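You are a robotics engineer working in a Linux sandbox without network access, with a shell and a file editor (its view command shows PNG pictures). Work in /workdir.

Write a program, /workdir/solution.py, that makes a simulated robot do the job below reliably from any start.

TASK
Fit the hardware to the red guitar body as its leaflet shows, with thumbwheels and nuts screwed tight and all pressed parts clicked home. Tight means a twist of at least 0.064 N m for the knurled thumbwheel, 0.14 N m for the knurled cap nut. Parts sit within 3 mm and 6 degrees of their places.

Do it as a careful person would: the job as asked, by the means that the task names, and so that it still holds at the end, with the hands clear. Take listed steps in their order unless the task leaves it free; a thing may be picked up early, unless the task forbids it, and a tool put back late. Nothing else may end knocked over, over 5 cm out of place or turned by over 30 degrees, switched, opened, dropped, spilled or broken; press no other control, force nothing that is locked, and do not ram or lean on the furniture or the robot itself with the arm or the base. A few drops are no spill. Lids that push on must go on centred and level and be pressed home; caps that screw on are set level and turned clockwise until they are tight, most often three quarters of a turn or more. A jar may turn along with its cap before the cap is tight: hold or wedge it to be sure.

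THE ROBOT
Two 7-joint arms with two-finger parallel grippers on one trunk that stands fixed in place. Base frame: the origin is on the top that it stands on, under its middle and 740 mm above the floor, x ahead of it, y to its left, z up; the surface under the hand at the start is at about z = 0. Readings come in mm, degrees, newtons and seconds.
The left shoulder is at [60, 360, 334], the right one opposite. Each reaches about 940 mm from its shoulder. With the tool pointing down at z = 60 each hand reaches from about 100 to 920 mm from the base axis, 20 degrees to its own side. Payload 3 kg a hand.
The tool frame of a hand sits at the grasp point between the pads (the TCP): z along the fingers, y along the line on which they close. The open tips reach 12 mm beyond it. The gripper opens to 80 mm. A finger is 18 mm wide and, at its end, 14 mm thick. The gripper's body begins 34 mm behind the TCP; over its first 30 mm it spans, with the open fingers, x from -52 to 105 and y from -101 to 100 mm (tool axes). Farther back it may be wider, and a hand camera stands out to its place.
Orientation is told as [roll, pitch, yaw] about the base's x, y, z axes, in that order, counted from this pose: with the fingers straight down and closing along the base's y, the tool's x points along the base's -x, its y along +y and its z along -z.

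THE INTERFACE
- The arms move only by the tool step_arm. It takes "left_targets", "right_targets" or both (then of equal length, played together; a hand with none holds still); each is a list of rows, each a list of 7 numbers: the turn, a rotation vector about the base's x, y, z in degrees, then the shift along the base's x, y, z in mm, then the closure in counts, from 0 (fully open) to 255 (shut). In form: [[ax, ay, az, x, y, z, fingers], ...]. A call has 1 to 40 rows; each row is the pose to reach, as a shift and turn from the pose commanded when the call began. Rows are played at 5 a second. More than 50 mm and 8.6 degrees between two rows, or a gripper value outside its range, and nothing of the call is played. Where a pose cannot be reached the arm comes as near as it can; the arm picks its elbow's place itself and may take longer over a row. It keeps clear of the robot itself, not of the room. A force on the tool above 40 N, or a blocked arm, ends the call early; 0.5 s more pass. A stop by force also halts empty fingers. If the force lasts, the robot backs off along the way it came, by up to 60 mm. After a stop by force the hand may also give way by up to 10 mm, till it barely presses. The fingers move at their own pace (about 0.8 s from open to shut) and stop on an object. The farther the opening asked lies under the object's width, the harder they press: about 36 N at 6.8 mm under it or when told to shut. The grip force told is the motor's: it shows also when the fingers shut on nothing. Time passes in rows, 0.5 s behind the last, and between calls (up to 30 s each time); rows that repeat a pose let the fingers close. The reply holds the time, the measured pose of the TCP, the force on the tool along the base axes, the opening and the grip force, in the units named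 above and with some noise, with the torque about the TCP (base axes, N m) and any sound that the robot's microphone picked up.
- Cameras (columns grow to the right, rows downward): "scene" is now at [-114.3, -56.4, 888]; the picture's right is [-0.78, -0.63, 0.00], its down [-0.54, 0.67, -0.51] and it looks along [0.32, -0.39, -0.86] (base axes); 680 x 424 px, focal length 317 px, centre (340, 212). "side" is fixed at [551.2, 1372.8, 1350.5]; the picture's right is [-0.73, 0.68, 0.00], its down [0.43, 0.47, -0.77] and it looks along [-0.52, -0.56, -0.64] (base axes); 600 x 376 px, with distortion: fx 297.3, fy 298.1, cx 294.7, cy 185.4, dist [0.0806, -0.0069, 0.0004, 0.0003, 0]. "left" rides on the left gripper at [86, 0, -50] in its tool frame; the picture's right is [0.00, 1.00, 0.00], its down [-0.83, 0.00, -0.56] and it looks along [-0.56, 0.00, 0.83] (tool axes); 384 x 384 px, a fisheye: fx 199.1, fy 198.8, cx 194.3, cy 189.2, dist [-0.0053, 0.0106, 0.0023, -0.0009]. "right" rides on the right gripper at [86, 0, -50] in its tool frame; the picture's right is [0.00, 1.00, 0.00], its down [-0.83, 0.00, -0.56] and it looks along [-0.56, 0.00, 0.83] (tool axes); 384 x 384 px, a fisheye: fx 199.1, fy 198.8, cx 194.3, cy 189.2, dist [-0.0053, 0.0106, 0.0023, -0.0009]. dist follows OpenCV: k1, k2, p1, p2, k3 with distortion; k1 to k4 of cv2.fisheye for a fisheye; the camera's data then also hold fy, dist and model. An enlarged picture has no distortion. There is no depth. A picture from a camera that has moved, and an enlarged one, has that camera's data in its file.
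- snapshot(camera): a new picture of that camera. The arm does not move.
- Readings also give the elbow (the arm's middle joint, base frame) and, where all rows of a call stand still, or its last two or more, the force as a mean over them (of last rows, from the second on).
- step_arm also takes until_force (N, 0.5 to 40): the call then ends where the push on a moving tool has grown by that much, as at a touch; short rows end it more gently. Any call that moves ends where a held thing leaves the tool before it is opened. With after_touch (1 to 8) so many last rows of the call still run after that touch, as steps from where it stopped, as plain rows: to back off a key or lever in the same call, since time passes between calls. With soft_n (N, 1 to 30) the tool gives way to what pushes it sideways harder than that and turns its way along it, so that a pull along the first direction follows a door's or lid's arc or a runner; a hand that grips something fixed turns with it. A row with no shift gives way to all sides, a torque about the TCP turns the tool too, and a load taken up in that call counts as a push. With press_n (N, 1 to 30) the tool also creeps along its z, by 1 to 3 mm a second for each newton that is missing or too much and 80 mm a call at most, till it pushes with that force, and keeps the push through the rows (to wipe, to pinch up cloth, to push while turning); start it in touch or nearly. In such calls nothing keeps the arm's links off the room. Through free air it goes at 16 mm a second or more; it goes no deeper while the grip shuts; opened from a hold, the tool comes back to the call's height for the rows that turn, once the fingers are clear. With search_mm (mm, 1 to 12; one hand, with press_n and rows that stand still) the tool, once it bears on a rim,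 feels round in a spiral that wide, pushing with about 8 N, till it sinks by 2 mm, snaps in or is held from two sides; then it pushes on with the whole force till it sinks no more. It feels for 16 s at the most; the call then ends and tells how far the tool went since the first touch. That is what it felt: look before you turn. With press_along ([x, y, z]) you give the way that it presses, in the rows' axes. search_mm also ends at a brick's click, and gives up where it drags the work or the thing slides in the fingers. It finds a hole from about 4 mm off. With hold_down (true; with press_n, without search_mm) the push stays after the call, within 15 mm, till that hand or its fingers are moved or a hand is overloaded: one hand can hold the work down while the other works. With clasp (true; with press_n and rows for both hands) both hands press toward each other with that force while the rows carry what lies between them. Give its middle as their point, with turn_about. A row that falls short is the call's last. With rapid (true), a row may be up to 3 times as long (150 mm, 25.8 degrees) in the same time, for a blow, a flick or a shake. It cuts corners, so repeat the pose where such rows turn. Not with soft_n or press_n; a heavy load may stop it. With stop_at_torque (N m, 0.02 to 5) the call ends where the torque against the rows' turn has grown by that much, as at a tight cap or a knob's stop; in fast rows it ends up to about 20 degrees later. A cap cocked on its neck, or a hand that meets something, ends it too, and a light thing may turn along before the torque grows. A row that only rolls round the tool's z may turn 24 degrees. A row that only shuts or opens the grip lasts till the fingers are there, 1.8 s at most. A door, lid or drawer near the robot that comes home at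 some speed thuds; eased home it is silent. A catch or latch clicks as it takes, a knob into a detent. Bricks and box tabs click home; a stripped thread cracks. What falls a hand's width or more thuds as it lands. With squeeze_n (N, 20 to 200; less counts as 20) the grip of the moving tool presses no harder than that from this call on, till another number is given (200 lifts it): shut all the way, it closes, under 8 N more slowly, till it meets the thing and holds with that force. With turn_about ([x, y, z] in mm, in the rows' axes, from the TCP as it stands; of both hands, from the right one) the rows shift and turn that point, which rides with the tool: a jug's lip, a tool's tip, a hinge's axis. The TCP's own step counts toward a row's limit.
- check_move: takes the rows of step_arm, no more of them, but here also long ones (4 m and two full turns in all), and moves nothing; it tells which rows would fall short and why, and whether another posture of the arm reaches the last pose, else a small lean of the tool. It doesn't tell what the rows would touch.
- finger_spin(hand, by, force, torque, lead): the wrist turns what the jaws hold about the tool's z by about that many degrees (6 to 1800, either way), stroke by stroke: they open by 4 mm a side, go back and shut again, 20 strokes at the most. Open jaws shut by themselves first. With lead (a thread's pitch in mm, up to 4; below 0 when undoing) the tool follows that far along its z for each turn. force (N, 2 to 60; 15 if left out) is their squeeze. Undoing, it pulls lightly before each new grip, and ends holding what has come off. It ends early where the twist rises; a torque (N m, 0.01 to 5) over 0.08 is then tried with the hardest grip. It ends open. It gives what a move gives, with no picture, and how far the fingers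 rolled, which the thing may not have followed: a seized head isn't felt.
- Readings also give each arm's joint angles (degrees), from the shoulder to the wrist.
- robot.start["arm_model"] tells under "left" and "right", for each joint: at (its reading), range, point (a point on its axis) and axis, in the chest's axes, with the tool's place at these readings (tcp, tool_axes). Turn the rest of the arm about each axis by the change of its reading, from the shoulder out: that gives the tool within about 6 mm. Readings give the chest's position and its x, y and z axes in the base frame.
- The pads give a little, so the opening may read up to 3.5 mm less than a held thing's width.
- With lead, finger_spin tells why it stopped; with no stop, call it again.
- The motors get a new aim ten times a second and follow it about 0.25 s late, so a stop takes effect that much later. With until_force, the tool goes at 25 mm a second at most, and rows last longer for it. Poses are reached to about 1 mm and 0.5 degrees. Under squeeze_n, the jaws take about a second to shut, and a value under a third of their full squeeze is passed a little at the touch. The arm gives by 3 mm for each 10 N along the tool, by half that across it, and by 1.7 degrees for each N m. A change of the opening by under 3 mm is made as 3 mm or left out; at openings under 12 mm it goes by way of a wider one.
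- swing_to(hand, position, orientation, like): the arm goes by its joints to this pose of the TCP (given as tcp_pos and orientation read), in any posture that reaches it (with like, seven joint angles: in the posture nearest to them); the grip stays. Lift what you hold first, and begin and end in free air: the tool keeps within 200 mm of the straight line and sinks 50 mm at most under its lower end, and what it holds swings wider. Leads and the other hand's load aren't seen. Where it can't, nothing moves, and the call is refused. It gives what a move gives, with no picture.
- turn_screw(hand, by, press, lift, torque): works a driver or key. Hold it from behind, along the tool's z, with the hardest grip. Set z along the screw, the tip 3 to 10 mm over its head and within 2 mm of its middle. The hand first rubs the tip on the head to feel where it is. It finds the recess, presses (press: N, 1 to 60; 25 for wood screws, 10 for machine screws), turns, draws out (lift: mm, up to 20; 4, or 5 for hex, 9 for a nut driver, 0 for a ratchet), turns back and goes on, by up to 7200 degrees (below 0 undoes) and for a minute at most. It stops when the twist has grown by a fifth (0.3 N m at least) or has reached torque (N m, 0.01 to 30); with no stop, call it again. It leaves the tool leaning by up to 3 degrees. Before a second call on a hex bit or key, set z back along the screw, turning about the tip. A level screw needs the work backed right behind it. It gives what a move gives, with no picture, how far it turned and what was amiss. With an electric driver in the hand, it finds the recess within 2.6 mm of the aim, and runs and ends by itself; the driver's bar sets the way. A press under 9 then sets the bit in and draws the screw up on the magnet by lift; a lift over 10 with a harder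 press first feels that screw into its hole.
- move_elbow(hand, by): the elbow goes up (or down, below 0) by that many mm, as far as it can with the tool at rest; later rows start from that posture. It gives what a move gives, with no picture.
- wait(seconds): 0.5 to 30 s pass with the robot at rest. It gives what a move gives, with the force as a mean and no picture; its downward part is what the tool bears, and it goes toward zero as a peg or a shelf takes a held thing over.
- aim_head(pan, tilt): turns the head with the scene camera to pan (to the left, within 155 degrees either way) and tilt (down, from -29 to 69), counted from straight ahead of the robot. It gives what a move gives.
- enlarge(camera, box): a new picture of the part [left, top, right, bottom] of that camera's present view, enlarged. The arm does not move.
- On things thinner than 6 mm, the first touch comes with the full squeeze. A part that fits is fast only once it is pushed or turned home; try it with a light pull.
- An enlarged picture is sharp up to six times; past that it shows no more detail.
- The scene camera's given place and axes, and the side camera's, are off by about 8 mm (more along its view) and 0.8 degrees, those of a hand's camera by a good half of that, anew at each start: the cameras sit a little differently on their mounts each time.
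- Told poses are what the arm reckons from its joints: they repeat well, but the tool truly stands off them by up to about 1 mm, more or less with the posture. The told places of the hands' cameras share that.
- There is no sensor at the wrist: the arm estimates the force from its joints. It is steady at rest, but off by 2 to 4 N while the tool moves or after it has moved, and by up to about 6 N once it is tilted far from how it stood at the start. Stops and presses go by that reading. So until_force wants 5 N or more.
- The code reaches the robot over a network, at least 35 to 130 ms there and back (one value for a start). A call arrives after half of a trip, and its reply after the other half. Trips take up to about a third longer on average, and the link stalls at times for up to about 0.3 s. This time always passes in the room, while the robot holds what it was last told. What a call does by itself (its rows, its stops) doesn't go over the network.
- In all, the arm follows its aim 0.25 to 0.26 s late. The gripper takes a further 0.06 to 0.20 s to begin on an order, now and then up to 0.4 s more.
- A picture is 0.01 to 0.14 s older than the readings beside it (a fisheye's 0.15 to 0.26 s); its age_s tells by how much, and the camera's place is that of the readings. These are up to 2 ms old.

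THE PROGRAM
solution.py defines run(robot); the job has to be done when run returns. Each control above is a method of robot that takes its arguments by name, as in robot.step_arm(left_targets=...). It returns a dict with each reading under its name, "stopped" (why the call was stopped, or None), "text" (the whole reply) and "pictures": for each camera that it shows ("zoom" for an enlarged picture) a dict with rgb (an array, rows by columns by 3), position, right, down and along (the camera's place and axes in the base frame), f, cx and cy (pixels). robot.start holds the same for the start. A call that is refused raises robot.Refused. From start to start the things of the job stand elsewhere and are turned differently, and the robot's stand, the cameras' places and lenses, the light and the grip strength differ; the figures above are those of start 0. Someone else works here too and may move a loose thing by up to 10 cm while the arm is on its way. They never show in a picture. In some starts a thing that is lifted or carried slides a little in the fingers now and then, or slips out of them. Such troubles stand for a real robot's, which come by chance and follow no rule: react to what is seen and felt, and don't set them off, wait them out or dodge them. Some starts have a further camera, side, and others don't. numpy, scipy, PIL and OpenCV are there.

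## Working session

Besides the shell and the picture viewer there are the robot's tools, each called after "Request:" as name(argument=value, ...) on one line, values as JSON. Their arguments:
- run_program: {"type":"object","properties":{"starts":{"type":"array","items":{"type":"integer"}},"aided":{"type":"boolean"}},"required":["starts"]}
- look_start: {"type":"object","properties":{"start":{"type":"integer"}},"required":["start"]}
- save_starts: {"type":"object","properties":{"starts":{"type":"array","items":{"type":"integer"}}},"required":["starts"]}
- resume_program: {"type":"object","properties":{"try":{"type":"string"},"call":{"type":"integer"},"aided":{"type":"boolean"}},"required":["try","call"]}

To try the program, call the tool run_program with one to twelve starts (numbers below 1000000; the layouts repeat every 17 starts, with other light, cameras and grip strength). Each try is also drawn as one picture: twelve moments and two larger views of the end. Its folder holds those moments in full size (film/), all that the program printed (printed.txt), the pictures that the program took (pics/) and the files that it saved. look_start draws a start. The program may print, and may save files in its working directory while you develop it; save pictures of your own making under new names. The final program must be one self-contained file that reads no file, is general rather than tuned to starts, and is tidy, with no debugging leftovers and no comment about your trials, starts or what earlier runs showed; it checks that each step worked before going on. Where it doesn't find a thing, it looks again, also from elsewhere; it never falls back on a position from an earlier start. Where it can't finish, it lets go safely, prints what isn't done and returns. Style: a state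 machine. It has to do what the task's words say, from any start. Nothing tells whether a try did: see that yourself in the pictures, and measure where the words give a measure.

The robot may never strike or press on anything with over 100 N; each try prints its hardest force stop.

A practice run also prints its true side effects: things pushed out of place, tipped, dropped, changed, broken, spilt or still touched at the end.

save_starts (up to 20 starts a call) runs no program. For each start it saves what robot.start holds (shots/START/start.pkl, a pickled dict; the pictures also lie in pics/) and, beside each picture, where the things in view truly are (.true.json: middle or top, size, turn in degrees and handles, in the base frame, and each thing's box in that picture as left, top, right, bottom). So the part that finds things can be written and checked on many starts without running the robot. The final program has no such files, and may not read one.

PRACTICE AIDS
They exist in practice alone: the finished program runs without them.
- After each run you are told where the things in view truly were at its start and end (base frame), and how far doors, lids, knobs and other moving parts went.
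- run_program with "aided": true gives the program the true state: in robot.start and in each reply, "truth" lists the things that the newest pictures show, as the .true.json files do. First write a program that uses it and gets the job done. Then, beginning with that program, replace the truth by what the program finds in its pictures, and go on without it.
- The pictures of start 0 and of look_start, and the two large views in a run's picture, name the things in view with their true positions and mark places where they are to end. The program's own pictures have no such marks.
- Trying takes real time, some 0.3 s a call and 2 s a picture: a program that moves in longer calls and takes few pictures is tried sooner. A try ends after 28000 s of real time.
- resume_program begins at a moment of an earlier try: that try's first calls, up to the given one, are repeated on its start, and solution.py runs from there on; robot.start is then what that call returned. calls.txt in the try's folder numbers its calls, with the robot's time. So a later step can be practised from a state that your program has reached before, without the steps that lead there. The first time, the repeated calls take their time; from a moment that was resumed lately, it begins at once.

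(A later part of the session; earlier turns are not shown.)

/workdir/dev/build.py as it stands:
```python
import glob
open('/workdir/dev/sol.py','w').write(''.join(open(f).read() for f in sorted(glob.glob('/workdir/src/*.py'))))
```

```bash
cd /workdir && sh() { awk -v a=$2 -v b=$3 '$1+0==a{p=1} p{print} $1+0==b{exit}' runs/037_start$1/tap.txt | sed -E 's/ F\[[^]]*\]//; s/\.[0-9]//g; s/, /,/g; s/it found no way there; nothing moved//' | cut -c1-170; }; sh 205 275 286; echo; sh 209 116 124; for r in 204 215 220 207; do grep -B3 "cannot swing" runs/037_start$r/log.txt | grep -E "LOCATE|CARRY|SET_D" | grep '\[' | cut -c1-140 | head -5; done
```

```text
275 380s wait seconds=0 -> [110,-716,13] gap18 q[-78,20,-2,159,10,1,-60] 
276 enlarge camera=right box=[82,134,312,364] 
277 382s step_arm right=7x[0,0,0,0,0,104,255] -> [110,-716,118] gap18 q[-70,-4,-13,164,-4,21,-49] 
== CARRY
278 384s swing_to like=[-41,-2,-17,160,-2,21,-42] -> [256,-680,118] gap18 q[-56,-2,-2,160,-1,22,-43] 
279 386s swing_to like=[-13,0,-21,157,-0,22,-35] -> [380,-586,118] gap18 q[-44,0,8,157,0,23,-35] 
280 389s swing_to like=[-13,0,-21,157,-0,22,-35] -> [381,-586,117] gap18 q[-43,0,8,157,0,22,-35] 
281 391s swing_to like=[-13,0,-21,157,-0,22,-35] -> [381,-586,117] gap18 q[-43,0,8,157,0,22,-35] 
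282 392s swing_to like=[-13,0,-21,157,-0,22,-35] -> [381,-586,117] gap18 q[-43,0,8,157,0,22,-35] 
283 394s swing_to like=[-13,0,-21,157,-0,22,-35] -> [381,-586,117] gap18 q[-43,0,8,157,0,22,-35] 
284 396s swing_to like=[-13,0,-21,157,-0,22,-35] -> [381,-586,117] gap18 q[-43,0,8,157,0,22,-35] 
== RECOVER
== CARRY
285 397s swing_to like=[-13,0,-21,157,-0,22,-35] -> [381,-586,117] gap18 q[-43,0,8,157,0,22,-35] 
286 399s swing_to like=[-13,0,-21,157,-0,22,-35] -> [381,-586,117] gap18 q[-43,0,8,157,0,22,-35] 

116 enlarge camera=right box=[143,106,240,203] 
== CHOOSE
== PLAN
== LOCATE
117 173s swing_to like=[10,-26,-1,126,0,77,9] -> [477,-299,461] gap80 q[10,-26,-2,127,0,78,10] 
118 176s swing_to like=[0,-45,0,95,0,90,0] -> [338,-360,823] gap80 q[0,-45,0,95,0,90,0] 
119 177s wait seconds=0 -> [337,-360,823] gap80 q[0,-45,0,95,0,90,0] 
120 179s swing_to like=[-22,-13,3,119,-0,75,21] -> [515,519,423] gap80 q[-23,-13,4,119,0,76,22] 
121 182s swing_to like=[15,14,7,93,0,76,42] -> [633,115,375] gap80 q[16,14,8,93,1,76,42] 
122 185s swing_to like=[54,41,11,67,1,76,63] -> [381,-296,269] gap80 q[54,41,12,67,1,77,63] 
123 186s wait seconds=0 -> [337,-359,823] gap80 q[0,-45,0,95,0,90,0] 
124 enlarge camera=left box=[91,59,297,265] 
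  [414 590s cpu79] LOCATE battery at [ 207. -337.    0.] left c203 relay tilt7 q[  62.   52.   19.   72.  -10.   63. -127.]
  [166 235s cpu23] SET_DOWN 
  [176 252s cpu24] SET_DOWN 
  [176 252s cpu25] SET_DOWN 
  [180 258s cpu25] SET_DOWN 
  [180 258s cpu26] SET_DOWN 
  [232 318s cpu34] LOCATE black pickup at [ 208. -410.    0.] left c251 relay tilt1 q[ 58.  72.  43.  47. -45.  73. -93.]
  [309 432s cpu56] LOCATE black pickup at [ 207. -409.    0.] left c457 relay tilt4 q[ 56.  75.  51.  45. -55.  75. -97.]
  [2043 3396s cpu212] LOCATE output jack at [ 361. -605.    0.] right c227 square tilt0 q[ 32.  -0. -71. 159.  -0.  21.  81.]
```

```bash
cd /workdir && sh() { awk -v a=$2 -v b=$3 '$1+0==a{p=1} p{print} $1+0==b{exit}' runs/037_start$1/tap.txt | sed -E 's/ F\[[^]]*\]//; s/\.[0-9]//g; s/, /,/g; s/it found no way there; nothing moved//' | cut -c1-150; }; sed -n 10,18p runs/037_start209/log.txt | cut -c1-150; sh 209 138 152 | tail -22; echo; sed -n '/\[15[0-9] /,/\[19[0-9] /p' runs/037_start215/log.txt | grep -v '    #' | cut -c1-150 | head -14; sh 215 165 178 | head -30; grep -c REFUSED runs/037_start*/tap.txt | tr '\n' ' '
```

```text
  [116 168s cpu21] LOCATE thumbwheel at [ 211. -316.    0.] left c278 relay tilt3 q[  61.   44.   17.   87.  -11.   53. -115.]
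LOCATE (thumbwheel): the left arm cannot swing there
  [148 223s cpu22] RECOVER 
  [150 225s cpu22] SEEK thumbwheel [ 210.6 -316.3    0. ]
   stock: found [ 210.4 -315.8    0. ] -0
  [163 244s cpu22] CHOOSE 
  [163 244s cpu22] PLAN thumbwheel [ 210.4 -315.8    0. ]
  [163 244s cpu25] LOCATE thumbwheel at [ 210. -316.    0.] left c309 relay tilt1 q[ 58.  39.  19.  98. -18.  46. -93.]
      #174 look_closer d [-0.07  0.02  0.   -0.    0.   -0.  ] 1.15
138 enlarge camera=left box=[94,75,290,271] 
139 210s swing_to like=[59,33,2,96,-2,49,63] -> [380,-236,160] gap80 q[61,33,1,97,-1,50,62] 
140 211s wait seconds=0 -> [337,-359,823] gap80 q[0,-45,0,95,0,90,0] 
141 enlarge camera=left box=[106,78,282,254] 
142 214s swing_to like=[67,54,-0,59,0,65,67] -> [360,-356,159] gap80 q[66,54,2,60,-2,66,68] 
143 215s wait seconds=0 -> [337,-359,823] gap80 q[0,-45,0,95,0,90,0] 
144 enlarge camera=left box=[111,97,277,263] 
145 218s swing_to like=[63,49,9,73,-6,59,-23] -> [307,-341,133] gap80 q[63,49,10,74,-7,59,-23] 
   REFUSED swing_to like=[60,44,17,87,-10,52,-115]: 
146 220s swing_to like=[61,46,13,80,-8,55,-68] -> [274,-331,124] gap80 q[61,47,15,81,-10,56,-68] 
   REFUSED swing_to like=[60,44,17,87,-10,52,-115]: 
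147 222s swing_to like=[60,45,16,83,-10,54,-91] -> [256,-326,119] gap80 q[60,46,17,84,-11,54,-91] 
   REFUSED swing_to like=[60,44,17,87,-10,52,-115]: 
148 223s swing_to like=[60,45,17,85,-11,53,-103] -> [247,-322,117] gap80 q[58,46,20,86,-14,54,-102] 
   REFUSED swing_to like=[60,44,17,87,-10,52,-115]: 
   REFUSED swing_to like=[59,44,18,86,-12,53,-108]: 
== RECOVER
149 224s wait seconds=0 -> [337,-359,823] gap80 q[0,-45,0,95,0,90,0] 
150 225s step_arm left=1x[0,0,0,0,0,0,0] -> [247,-322,118] gap80 q[58,46,20,86,-14,54,-102] 
== SEEK
151 227s swing_to like=[36,17,10,95,-18,70,-82] -> [536,-63,327] gap80 q[36,18,11,96,-19,71,-82] 
152 230s swing_to like=[14,-10,1,106,-24,88,-63] -> [555,308,506] gap80 q[13,-10,2,106,-24,88,-63] 

  [153 221s cpu23] PICK 
  [166 235s cpu23] SET_DOWN 
SET_DOWN (tailpiece): the left arm cannot swing there
  [175 251s cpu24] RECOVER 
  [176 252s cpu24] SET_DOWN 
SET_DOWN (tailpiece): the left arm cannot swing there
  [176 252s cpu25] RECOVER 
  [176 252s cpu25] SET_DOWN 
SET_DOWN (tailpiece): the left arm cannot swing there
  [180 258s cpu25] RECOVER 
  [180 258s cpu25] SET_DOWN 
SET_DOWN (tailpiece): the left arm cannot swing there
  [180 258s cpu26] RECOVER 
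  [180 258s cpu26] SET_DOWN 
165 enlarge camera=left box=[87,135,295,343] 
166 235s step_arm left=8x[0,0,0,-14,17,104,255] -> [83,-166,122] gap18 q[48,20,38,134,-38,28,-115] 
== SET_DOWN
167 238s swing_to like=[14,4,51,152,-50,13,-124] -> [214,-65,146] gap18 q[15,4,50,152,-49,13,-126] 
168 239s swing_to like=[-12,16,81,144,-61,30,-96] -> [224,-92,169] gap18 q[-13,16,81,145,-61,30,-97] 
169 241s swing_to like=[-23,41,83,144,-50,41,-73] -> [218,-57,148] gap18 q[-23,41,83,145,-49,42,-74] 
170 242s swing_to like=[-33,66,85,144,-38,53,-51] -> [195,-37,176] gap18 q[-33,66,86,145,-38,52,-52] 
   REFUSED swing_to like=[-43,73,93,166,-82,83,3]: 
171 244s swing_to like=[-38,69,89,155,-59,67,-24] -> [157,44,142] gap18 q[-38,68,90,156,-58,66,-25] 
   REFUSED swing_to like=[-43,73,93,166,-82,83,3]: 
172 245s swing_to like=[-40,70,91,161,-70,74,-11] -> [157,77,129] gap18 q[-41,68,92,161,-69,73,-12] 
   REFUSED swing_to like=[-43,73,93,166,-82,83,3]: 
   REFUSED swing_to like=[-41,71,93,163,-75,78,-4]: 
173 248s swing_to like=[-75,66,85,139,-88,68,-13] -> [529,273,131] gap18 q[-75,63,84,140,-86,66,-13] 
   REFUSED swing_to like=[-43,73,93,166,-82,83,3]: 
174 249s swing_to like=[-59,68,89,153,-84,74,-5] -> [355,124,121] gap18 q[-59,65,89,153,-83,72,-5] 
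   REFUSED swing_to like=[-43,73,93,166,-82,83,3]: 
175 251s swing_to like=[-50,69,91,159,-82,77,-1] -> [258,98,119] gap18 q[-51,67,92,160,-81,75,-2] 
   REFUSED swing_to like=[-43,73,93,166,-82,83,3]: 
== RECOVER
176 252s step_arm left=1x[0,0,0,-0,0,4,255] -> [257,99,124] gap18 q[-52,67,93,160,-80,75,-2] 
== SET_DOWN
   REFUSED swing_to like=[-44,61,96,167,-76,71,1]: 
== RECOVER
== SET_DOWN
   REFUSED swing_to like=[-63,67,101,165,-75,93,11]: 
   REFUSED swing_to like=[-57,67,97,162,-77,84,4]: 
177 254s swing_to like=[-37,62,101,149,-70,93,-18] -> [274,70,182] gap18 q[-38,60,101,149,-69,91,-19] 
   REFUSED swing_to like=[-46,52,99,167,-72,63,-1]: 
178 256s swing_to like=[-41,56,100,158,-70,77,-10] -> [226,80,149] gap18 q[-42,55,100,159,-70,76,-10] 
runs/037_start204/tap.txt:11 runs/037_start205/tap.txt:5 runs/037_start206/tap.txt:22 runs/037_start207/tap.txt:9 runs/037_start208/tap.txt:20 runs/037_start209/tap.txt:15 runs/037_start210/tap.txt:8 runs/037_start211/tap.txt:9 runs/037_start215/tap.txt:29 runs/037_start216/tap.txt:2 runs/037_start217/tap.txt:5 runs/037_start220/tap.txt:11 
```

```bash
cd /workdir; ls; python3 dev/build.py; wc -l src/*.py dev/sol.py
```

```text
dev
pics
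runs
shots
solution.py
src
src_v1
src_v2
src_v3
src_v4
start0
    74 src/00_head.py
    98 src/10_kin.py
   169 src/20_shape.py
   263 src/25_parts.py
   117 src/30_room.py
   238 src/40_view.py
   188 src/45_search.py
   309 src/50_arm.py
   393 src/60_grasp.py
   668 src/70_job.py
  2517 dev/sol.py
  5034 total
```

```bash
cd /workdir; cat src/00_head.py src/10_kin.py src/50_arm.py
```

```text
"""Fits the hardware to the red guitar body in the order of its leaflet.

Lengths are in mm and angles in degrees. Poses are 4 x 4 matrices in the robot's base frame.
"""
import copy
import itertools
from collections import Counter
from dataclasses import dataclass, field, replace
from enum import Enum
from functools import cache, cached_property

import cv2
import numpy as np
from scipy.optimize import least_squares
from scipy.spatial.transform import Rotation

UP = np.array([0.0, 0.0, 1.0])
FINGERS_DOWN = np.diag([-1.0, 1.0, -1.0, 1.0])


class Setback(Exception):
    """A step did not work; the state machine decides how to go on."""


def pose(x=0.0, y=0.0, z=0.0, yaw=0.0, pitch=0.0, roll=0.0):
    angles = np.radians((yaw, pitch, roll))
    (a, c, e), (b, d, f) = np.cos(angles).tolist(), np.sin(angles).tolist()
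    return np.array([[a * c, a * d * f - b * e, a * d * e + b * f, x], [b * c, b * d * f + a * e, b * d * e - a * f, y],
                     [-d, c * f, c * e, z], [0, 0, 0, 1]])


def twist(v):
    """The pose given by a shift and a rotation vector."""
    T = np.eye(4)
    T[:3, :3] = cv2.Rodrigues(np.radians(np.asarray(v[3:], float)))[0]
    T[:3, 3] = v[:3]
    return T


def inverse(T):
    return np.linalg.inv(T)


def carry(T, points):
    """Points of a frame, seen from outside it; T may be a stack of poses."""
    return points @ np.swapaxes(T[..., :3, :3], -1, -2) + (T[..., None, :3, 3] if T.ndim > 2 else T[:3, 3])


def raised(T, height):
    return pose(z=height) @ T


def heading(T):
    return np.degrees(np.arctan2(T[1, 0], T[0, 0]))


def lean(T):
    return np.degrees(np.arccos(np.clip(T[2, 2], -1, 1)))


def turn_between(A, B):
    return Rotation.from_matrix(B[:3, :3] @ A[:3, :3].T).as_rotvec(degrees=True)


def apart(A, B):
    return np.linalg.norm(A[:2, 3] - B[:2, 3])


def unit(v):
    return v / np.maximum(np.linalg.norm(v, axis=-1, keepdims=True), 1e-9)


def dot(a, b):
    return (a * b).sum(-1)


# ---------------------------------------------------------------------------------- kinematics

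class Kinematics:
    """One arm as a chain of links; joint angles are given as the robot reads them."""

    LINKS = ((0, 0, 0), (0, 0, -90), (0, 316, 90), (82.5, 0, 90), (-82.5, 384, -90), (0, 0, 90), (88, 0, 90))
    TOOL = pose(z=207, yaw=135)
    SIGNS = {"right": (1, 1, 1, -1, 1, -1, 1), "left": (-1, 1, -1, -1, -1, -1, -1)}
    OFFSET = np.array((0, 0, 0, 0, 0, 180, 45))
    # Balls that cover the arm: link, centre in that link's frame, radius.
    BALLS = np.array([
        (0, 0, 0, -284, 85), (0, -70, 0, -284, 85), (0, 0, 0, -214, 70), (1, 0, 0, -164, 60), (1, 0, -20, -104, 60),
        (1, 0, -55, -44, 60), (1, 0, -72, 0, 62), (2, 0, 0, 72, 62), (2, 0, 0, 0, 60), (2, 0, -51, 50, 60),
        (2, 0, -106, 20, 60), (2, 0, -166, 0, 60), (3, 0, 0, -90, 60), (3, 40, 25, -45, 60), (3, 82, 55, 0, 62),
        (4, 0, 0, 55, 62), (4, 0, 0, 0, 60), (4, -42, 45, 25, 60), (4, -82, 90, 0, 60), (5, 0, 0, -234, 58),
        (5, 0, 30, -184, 50), (5, 0, 75, -134, 35), (5, 0, 85, -79, 38), (5, 0, 80, 0, 55), (5, 0, 35, 0, 52),
        (6, 0, 0, 5, 52), (6, 44, 14, 0, 52), (6, 88, 39, 0, 50), (6, 88, -11, 0, 50), (7, 0, 0, 76, 46)], float)

    def __init__(self, start, side):
        model = start["arm_model"][side]
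        chest = np.eye(4)
        chest[:3, :3], chest[:3, 3] = np.transpose(start["chest axes"]), start["chest position"]
        self.shoulder = chest @ pose(*model["point"][0])
        self.low, self.high = np.transpose(model["range"])
        self.sign = np.array(self.SIGNS[side])
        self.links = [pose(roll=roll) @ pose(x=a, z=d) for a, d, roll in self.LINKS]

    def frames(self, q):
        """The frames of the foot, the seven links and the tool for each row of joint angles."""
        angle = np.radians(np.atleast_2d(q) * self.sign + self.OFFSET)
        turns = np.tile(np.eye(4), (*angle.shape, 1, 1))
        turns[..., 0, 0] = turns[..., 1, 1] = np.cos(angle)
        turns[..., 1, 0], turns[..., 0, 1] = np.sin(angle), -np.sin(angle)
        chain = [np.tile(self.shoulder, (len(angle), 1, 1))]
        for joint, link in enumerate(self.links):
            chain.append(chain[-1] @ link @ turns[:, joint])
        return np.stack(chain + [chain[-1] @ self.TOOL], 1)

    def balls(self, frames):
        T = frames[:, self.BALLS[:, 0].astype(int)]
        return np.einsum("nkij,kj->nki", T[..., :3, :3], self.BALLS[:, 1:4]) + T[..., :3, 3]

    def room_to_limits(self, q):
        return np.minimum(q - self.low, self.high - q).min(-1)

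    def reach(self, tools):
        """Roughly how far each of a stack of tool poses lies within the arm's reach, both near and far."""
        to_shoulder = self.shoulder[:3, 3] - (tools @ inverse(self.TOOL))[:, :3, 3]
        square = dot(to_shoulder, to_shoulder) + 88 ** 2
        across = np.linalg.norm(np.cross(to_shoulder, tools[:, :3, 2]), axis=1)
        beside = np.linalg.norm(to_shoulder[:, :2], axis=1) - np.interp(to_shoulder[:, 2], (40, 110), (272, 200))
        return np.min([708 - np.sqrt(square - 176 * across), np.sqrt(square - 140 * across) - 205, beside / 4], 0)

    def postures(self, T, step=2.0):
        """All postures that reach a tool pose, sampled along the last joint."""
        flange = inverse(self.shoulder) @ T @ inverse(self.TOOL)
        x7, y7, z7, origin = flange[:3].T
        last = np.arange(self.low[6], self.high[6], step)
        a7 = np.radians(np.tile(last, 4) * self.sign[6] + self.OFFSET[6])[:, None]
        wrist_way, shoulder_way = np.repeat([[1, 1, -1, -1], [1, -1, 1, -1]], len(last), 1)
        x6, z6 = np.cos(a7) * x7 - np.sin(a7) * y7, np.sin(a7) * x7 + np.cos(a7) * y7
        back = 88 * x6 - origin
        upper, fore = np.hypot(316, 82.5), np.hypot(384, 82.5)
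        with np.errstate(invalid="ignore"):
            inner = np.arccos((upper ** 2 + fore ** 2 - dot(back, back)) / (2 * upper * fore))
            a4 = inner - np.pi - np.arctan(82.5 / 316) - np.arctan(82.5 / 384)
            c, s = np.cos(a4)[:, None], np.sin(a4)[:, None]
            across, along = 82.5 - 82.5 * c - 316 * s, 82.5 * s - 316 * c - 384
            u, v = dot(back, x6), -back @ z7
            a6 = np.arctan2(u, v) + wrist_way * np.arccos(along[:, 0] / np.hypot(u, v))
            z5 = np.sin(a6)[:, None] * x6 - np.cos(a6)[:, None] * z7
            x5 = np.cos(a6)[:, None] * x6 + np.sin(a6)[:, None] * z7
            x4 = (back - along * z5) / across
            a5 = np.arctan2(-dot(x5, np.cross(x4, z5)), dot(x5, x4))
            x3, z3 = c * x4 - s * z5, s * x4 + c * z5
            a2 = shoulder_way * np.arccos(np.clip(z3[:, 2], -1, 1))
            a1 = np.arctan2(shoulder_way * z3[:, 1], shoulder_way * z3[:, 0])
            x2 = np.c_[np.cos(a1) * np.cos(a2), np.sin(a1) * np.cos(a2), -np.sin(a2)]
            a3 = np.arctan2(x3[:, 1] * np.cos(a1) - x3[:, 0] * np.sin(a1), dot(x3, x2))
            q = (np.degrees(np.c_[a1, a2, a3, a4, a5, a6, a7]) - self.OFFSET) * self.sign
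            middle = (self.low + self.high) / 2
            q = (q - middle + 180) % 360 - 180 + middle
            return q[self.room_to_limits(q) > 2]

    def follow(self, q, T, rounds=6):
        """The postures that the arm comes to when it moves its tool to T by the least joint travel."""
        q = np.array(q, float)
        for _ in range(rounds):
            frames = self.frames(q)
            tool, axes = frames[:, -1], frames[:, 1:8, :3, 2] * self.sign[:, None]
            miss = np.c_[(T[:3, 3] - tool[:, :3, 3]) / 200,
                         Rotation.from_matrix(T[:3, :3] @ np.swapaxes(tool[:, :3, :3], 1, 2)).as_rotvec()]
            J = np.concatenate([np.cross(axes, tool[:, None, :3, 3] - frames[:, 1:8, :3, 3]) / 200, axes], 2)
            step = (J @ np.linalg.solve(np.swapaxes(J, 1, 2) @ J + 1e-4 * np.eye(6), miss[..., None]))[..., 0]
            q += np.degrees(step * np.minimum(1, 0.2 / np.abs(step).max(1, keepdims=True).clip(1e-9)))
        return q, np.linalg.norm(miss, axis=1) * 200 < 1


# ---------------------------------------------------------------------------------- the arms

class Arm:
    """Plans and makes the moves of one arm, and takes the pictures of its camera."""

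    TRAVEL_FLOOR = 88        # all that travels stays above the guitar and what is fitted to it
    STROKE = 96              # how far the wrist rolls at a time to turn a screw
    WOUND_UP = -93           # the last joint's angle at the start of such a stroke
    JOINT_COST = np.array([1, 1, 1, 1, 0.7, 0.5, 0.25])
    PARKED = {"right": (0, -45, 0, 95, 0, 90, 0), "left": (-62, -40, 0, 145, 0, 75, 0)}

    def __init__(self, robot, side, room):
        self.robot, self.side, self.room = robot, side, room
        self.kinematics = Kinematics(robot.start, side)
        self.foot = self.kinematics.shoulder[:2, 3]
        room.arm_feet.append(self.foot)
        self.lens = robot.start["pictures"][side]
        self.reply = robot.start
        self.error = np.zeros(9)
        self.calibrated = False
        self.other = None
        self.rest = self.joints      # how this arm stands while the other one works
        self.arrival = self.joints   # where its last journey ended
        self.way = UP                # how the hand gets back up from where it works
        self.closure = 0
        self.settled = True
        self.snapped = False
        self.refused = []            # postures that the robot would not take
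        self.load = np.zeros((0, 3))
        self.skin = np.vstack([box_skin(low, high, 30) for low, high in hand_boxes(80)[1:8]])
        self.random = np.random.default_rng(0)

    def read(self, name):
        return self.reply[f"{self.side}_{name}"]

    @property
    def tool(self):
        roll, pitch, yaw = self.read("orientation")
        return pose(*self.read("tcp_pos"), yaw=yaw, pitch=pitch, roll=roll) @ FINGERS_DOWN

    @property
    def joints(self):
        return np.array(self.read("joint angles"), float)

    # -- planning

    def emptied(self):
        """This arm as it plans once it has let go of its load."""
        arm = copy.copy(self)
        arm.load = self.load[:0]
        return arm

    def bulk(self):
        """Centres and radii of balls that cover the arm and its hand at rest."""
        frames = self.kinematics.frames(self.rest)
        hand = carry(frames[0, -1], np.array([(0, -60, -60), (0, 60, -60), (60, 0, -55), (0, 0, -30)]))
        return np.r_[self.kinematics.balls(frames)[0], hand], np.r_[self.kinematics.BALLS[:, 4], [62] * 4]

    def clearance(self, q, travelling=True):
        """How far the arm keeps from the room, the other arm and itself, for each row of joint angles."""
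        frames = self.kinematics.frames(q)
        balls, link, radius = self.kinematics.balls(frames), *self.kinematics.BALLS[:, [0, 4]].T
        hand = carry(frames[:, -1], np.r_[self.skin, self.load])
        points = np.concatenate([balls[:, link > 1], hand], 1)
        radii = np.r_[radius[link > 1], np.zeros(hand.shape[1])]
        outer = np.r_[link[link > 1] > 5, np.ones(hand.shape[1], bool)]
        others, other_radii = self.other.bulk()
        links = radii > 0
        free = [(self.room.distance(points) - radii - np.where(outer, 3, 10) * links)[:, links | travelling].min(1),
                (points[..., 2] - radii - self.TRAVEL_FLOOR)[:, ~outer | travelling].min(1),
                ball_gap(points, radii, others[None], other_radii) - (22 if travelling else 8),
                ball_gap(points[:, outer], radii[outer], balls[:, link < 3], radius[link < 3]),
                ball_gap(balls[:, link == 5], radius[link == 5], balls[:, link < 3], radius[link < 3]) - 20]
        return np.min(free, 0)

    def from_refused(self, q):
        return np.min([np.linalg.norm((q - bad) * self.JOINT_COST, axis=-1) for bad in self.refused], 0, initial=99)

    def hover(self, tools):
        """The height of the TCP at which a journey begins or ends with the tool turned like this."""
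        return self.TRAVEL_FLOOR + 16 - (tools[..., 2, :3] @ np.r_[self.skin, self.load].T).min(-1)

    def plan(self, first, *onward, rolling=False):
        """The best posture at `first` from which the tool can go on through the other poses, and its cost.

        With the upper arm upright and the elbow turned aside the arm is unsteady. Rolling the wrist to and fro makes
        any turned elbow drift there, unless the wrist is bent over backward.
        """
        postures = self.kinematics.postures(first, 2)
        last = (first, *onward)[-1][:3, 3]
        cramped = np.linalg.norm(last[:2] - self.foot) < 215 and last[2] < 45    # no room to bend the wrist over
        q = postures = postures[(np.abs(postures[:, 4]) < (115 if cramped else 160)) & (self.from_refused(postures) > 8)]
        if not len(q):
            return None, np.inf
        free, slack = self.clearance(q), self.kinematics.room_to_limits(q)
        for T in onward:
            good = free > 3
            if not good.any():
                return None, np.inf
            postures, free, slack = postures[good], free[good], slack[good]
            q, reached = self.kinematics.follow(q[good], T)
            free = np.minimum(free, np.where(reached, self.clearance(q, travelling=False), -1))
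            slack = np.minimum(slack, self.kinematics.room_to_limits(q))
        upright = np.where(rolling & (np.abs(q[:, 4]) < 110), 4, np.exp(-(q[:, 1] / 12) ** 2))
        cost = (0.3 * np.linalg.norm((postures - self.joints) * self.JOINT_COST, axis=1)
                + 0.4 * np.abs(postures[:, [0, 2, 4]]).sum(1) + 2 * np.maximum(0, 16 - free)
                + np.interp(self.kinematics.room_to_limits(q), (2, 6, 12), (130, 30, 0)) + 4 * np.maximum(0, 9 - slack)
                + 100 * upright * np.sin(np.radians(q[:, 2])) ** 2 + 0.3 * rolling * np.abs(q[:, 6] - self.WOUND_UP))
        cost[(free <= 3) | (slack <= 2)] = np.inf
        return (postures[cost.argmin()], cost.min()) if np.isfinite(cost.min()) else (None, np.inf)

    def passable(self, a, b):
        """Whether the joints can go straight from a to b; ends that lie close to something may be left."""
        length = np.abs((b - a) * self.JOINT_COST).max()
        share = np.linspace(0, 1, 3 + int(length / 2))
        path = a + share[:, None] * (b - a)
        return all((free >= np.minimum(free[0] + share * length / 4, free[-1] + (1 - share) * length / 4).clip(max=9) - 1).all()
                   for free in (self.clearance(path), self.from_refused(path) + 0 * share))

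    def route(self, goal):
        """Postures that lead to the goal, or None: a tree is grown from each end until the two meet."""
        trees = [[[self.joints]], [[goal]]]
        low, high = self.kinematics.low + 6, self.kinematics.high - 6
        meeting = [trees[0][0], trees[1][0]]
        for attempt in range(4000):
            if meeting and self.passable(meeting[0][-1], meeting[1][-1]):
                return self.shorten(meeting[0] + meeting[1][::-1])
            share = self.random.random()
            aim = self.joints + share * (goal - self.joints) + self.random.normal(0, min(90, 12 + attempt / 3), 7)
            aim, meeting = np.clip(aim, low, high), None
            branch = self.nearest(trees[attempt % 2], aim)
            step = aim - branch[-1]
            new = branch[-1] + step * min(1, 45 / np.linalg.norm(step * self.JOINT_COST))
            if self.clearance(new)[0] > 8 and self.passable(branch[-1], new):
                trees[attempt % 2].append(branch + [new])
                meeting = [self.nearest(tree, new) for tree in trees]
        return None

    def nearest(self, tree, q):
        return tree[np.linalg.norm((np.array([branch[-1] for branch in tree]) - q) * self.JOINT_COST, axis=1).argmin()]

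    def shorten(self, path):
        short = [path[0]]
        while len(path) > 1:
            far = next(k for k in range(len(path) - 1, 0, -1) if k == 1 or self.passable(path[0], path[k]))
            path = path[far:]
            short.append(path[0])
        return short

    # -- moving

    def call(self, name, **arguments):
        try:
            self.reply = getattr(self.robot, name)(**arguments)
        except self.robot.Refused as refusal:
            raise Setback(f"{name} was refused: {refusal}")
        self.settled = name == "wait"
        self.snapped |= "snap" in self.reply["text"].partition("heard")[2]
        return self.reply["stopped"]

    def settle(self):
        if not self.settled:
            self.call("wait", seconds=0.5)

    def swing(self, q):
        """One stage of a journey, in halves if need be; False if the robot will not take that posture."""
        T = self.kinematics.frames(q)[0, -1] @ FINGERS_DOWN
        angles = Rotation.from_matrix(T[:3, :3]).as_euler("xyz", degrees=True)
        try:
            stopped = self.call("swing_to", hand=self.side, position=T[:3, 3].tolist(), orientation=angles.tolist(),
                                like=q.tolist())
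        except Setback:
            if np.abs(q - self.joints).max() > 12:
                return self.swing((self.joints + q) / 2) and self.swing(q)
            self.refused.append(q)
            return False
        if stopped:
            raise Setback(f"the swing was stopped: {stopped}")
        return np.abs(self.joints - q).max() < 30

    def journey(self, goal):
        """Swings to a posture through free air, in stages short enough to stay on the checked path; False if it cannot."""
        for _ in range(6):
            path, stages = self.from_refused(goal) > 4 and self.route(goal), []
            if not path:
                break
            for a, b in zip(path, path[1:]):
                stages += list(np.linspace(a, b, 2 + int(np.abs((b - a) * self.JOINT_COST).max() / 45))[1:])
            if all(self.swing(q) for q in stages):
                self.arrival, self.way = goal, UP
                self.settle()
                return True
        return False

    def travel(self, goal):
        if not self.journey(goal):
            raise Setback(f"the {self.side} arm cannot swing there")

    def go(self, T):
        """Travels to a tool pose; False if the arm cannot."""
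        posture, _ = self.plan(T)
        return posture is not None and self.journey(posture)

    def park(self):
        self.rest = np.array(self.PARKED[self.side], float)
        self.travel(self.rest)

    def rows(self, target, pace, start=None):
        start = self.tool if start is None else start
        step = np.r_[turn_between(start, target), target[:3, 3] - start[:3, 3]]
        count = int(np.ceil(max(np.linalg.norm(step[3:]) / pace, np.linalg.norm(step[:3]) / 7, 1)))
        return [[*(step * k / count).tolist(), self.closure] for k in range(1, count + 1)]

    def play(self, rows, **options):
        return self.call("step_arm", **{f"{self.side}_targets": rows}, **options)

    def move(self, target, pace=30, **options):
        """Moves the tool in a straight line at `pace` mm a row; returns why it stopped, if it did."""
        while True:
            rows = self.rows(target, pace)
            stopped = self.play(rows[:40], **options)
            if stopped or len(rows) <= 40:
                return stopped

    def glide(self, target, pace=30):
        """A straight move that has to get there untouched."""
        stopped = self.move(target, pace)
        if stopped or np.linalg.norm(self.tool[:3, 3] - target[:3, 3]) > 12:
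            raise Setback(f"the move fell short: {stopped or 'out of reach'}")

    def ease(self, target, pace=30, within=0.25):
        """Moves the tool to a pose and takes up what the motors fall short by."""
        for _ in range(4):
            self.settle()
            if (np.linalg.norm(self.tool[:3, 3] - target[:3, 3]) < 4 * within
                    and max(apart(self.tool, target), np.linalg.norm(turn_between(self.tool, target))) < within):
                break
            self.glide(target, pace)

    def rise(self, by=np.inf):
        """Draws the hand back up; if the arm cannot do that in a straight line, to where its last journey ended."""
        height = min(self.hover(self.tool), self.tool[2, 3] + by)
        if self.tool[2, 3] < height - 1:
            stopped = self.move(pose(*(height - self.tool[2, 3]) * self.way) @ self.tool, pace=15)
            if stopped or (self.tool[2, 3] < height - 12 and not self.swing(self.arrival)):
                raise Setback(f"the hand does not get up: {stopped or 'out of reach'}")

    def press(self, force, rows=8, **options):
        return self.play([[0, 0, 0, 0, 0, 0, self.closure]] * rows, press_n=force, **options)

    def relax(self):
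        """Takes back the push that is left after a touch or a press."""
        self.settle()
        if self.read("ft_force")[2] > 6:
            self.move(raised(self.tool, 0.3 * (self.read("ft_force")[2] - 2)), pace=3)

    def set_gap(self, gap):
        self.closure = int(np.clip(round(255 * (1 - gap / 80)), 0, 255))
        self.play([[0, 0, 0, 0, 0, 0, self.closure]])

    # -- looking

    def look(self, point, half):
        """A picture that reaches about `half` mm round a point."""
        self.settle()
        local = carry(inverse(self.tool @ CAMERA @ twist(self.error[:6])), np.array(point, float))
        corners = (local[:2] + half * np.linalg.norm(local) / local[2] * np.array([(-1, -1), (-1, 1), (1, -1), (1, 1)]))
        off_axis = np.linalg.norm(corners, axis=1, keepdims=True)
        pixels = self.lens["f"] * unit(corners) * np.arctan2(off_axis, local[2]) + (self.lens["cx"], self.lens["cy"])
        size = self.lens["rgb"].shape[0]
        side = int(np.clip(np.ptp(pixels, axis=0).mean(), size / 6, size))
        left, top = np.clip(np.round(pixels.mean(0) - side / 2), 0, size - side).astype(int).tolist()
        reply = self.robot.enlarge(camera=self.side, box=[left, top, left + side, top + side])
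        return View(reply["pictures"]["zoom"], self.error, self.read("finger_gap"))

    def in_sight(self, q, point):
        """Whether the camera sees a point past the room and both arms."""
        frames = self.kinematics.frames(q)
        eye = (frames[0, -1] @ CAMERA)[:3, 3]
        ray = (eye + np.linspace(0.1, 0.9, 17)[:, None] * (point - eye))[None]
        own = self.kinematics.BALLS[:, 0] < 5
        others, radii = self.other.bulk()
        return min(self.room.distance(ray).min() + 10, ball_gap(ray, np.zeros(17), others[None], radii)[0],
                   ball_gap(ray, np.zeros(17), self.kinematics.balls(frames)[:, own], self.kinematics.BALLS[own, 4])[0]) > 0

    def face(self, point, distance, yaws=range(-135, 181, 45), pitch=24, toward=UP):
        """Takes the camera to where it looks at a point, as nearly from the side `toward` as it can; False if it cannot."""
        point, best, chosen = np.array(point, float), np.inf, None
        rays = [toward] + [pose(yaw=bearing, pitch=slant)[:3, 2] for slant in (15, 30, 45) for bearing in range(0, 360, 45)]
        for off, ray in sorted(zip(np.degrees(np.arccos(np.minimum(np.dot(rays, toward), 1))), rays), key=lambda ray: ray[0]):
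            for yaw in yaws:
                if 4 * off >= best:
                    break
                aim = twist((0, 0, 0, *np.degrees(np.arccos(ray[2])) * unit(np.cross(UP, ray))))
                camera = aim @ pose(yaw=yaw, pitch=pitch) @ FINGERS_DOWN @ CAMERA
                camera[:3, 3] = point + distance * ray
                q, cost = self.plan(camera @ inverse(CAMERA))
                cost += 4 * off
                if cost < best and self.in_sight(q, point):
                    best, chosen = cost, q
        return chosen is not None and self.journey(chosen)


def ball_gap(points, radii, centres, centre_radii):
    """The least gap between two sets of balls, for each row."""
    square = dot(points, points)[:, :, None] + dot(centres, centres)[:, None] - 2 * points @ np.swapaxes(centres, 1, 2)
    return (np.sqrt(np.maximum(square, 0)) - radii[:, None] - centre_radii).min((1, 2))
```

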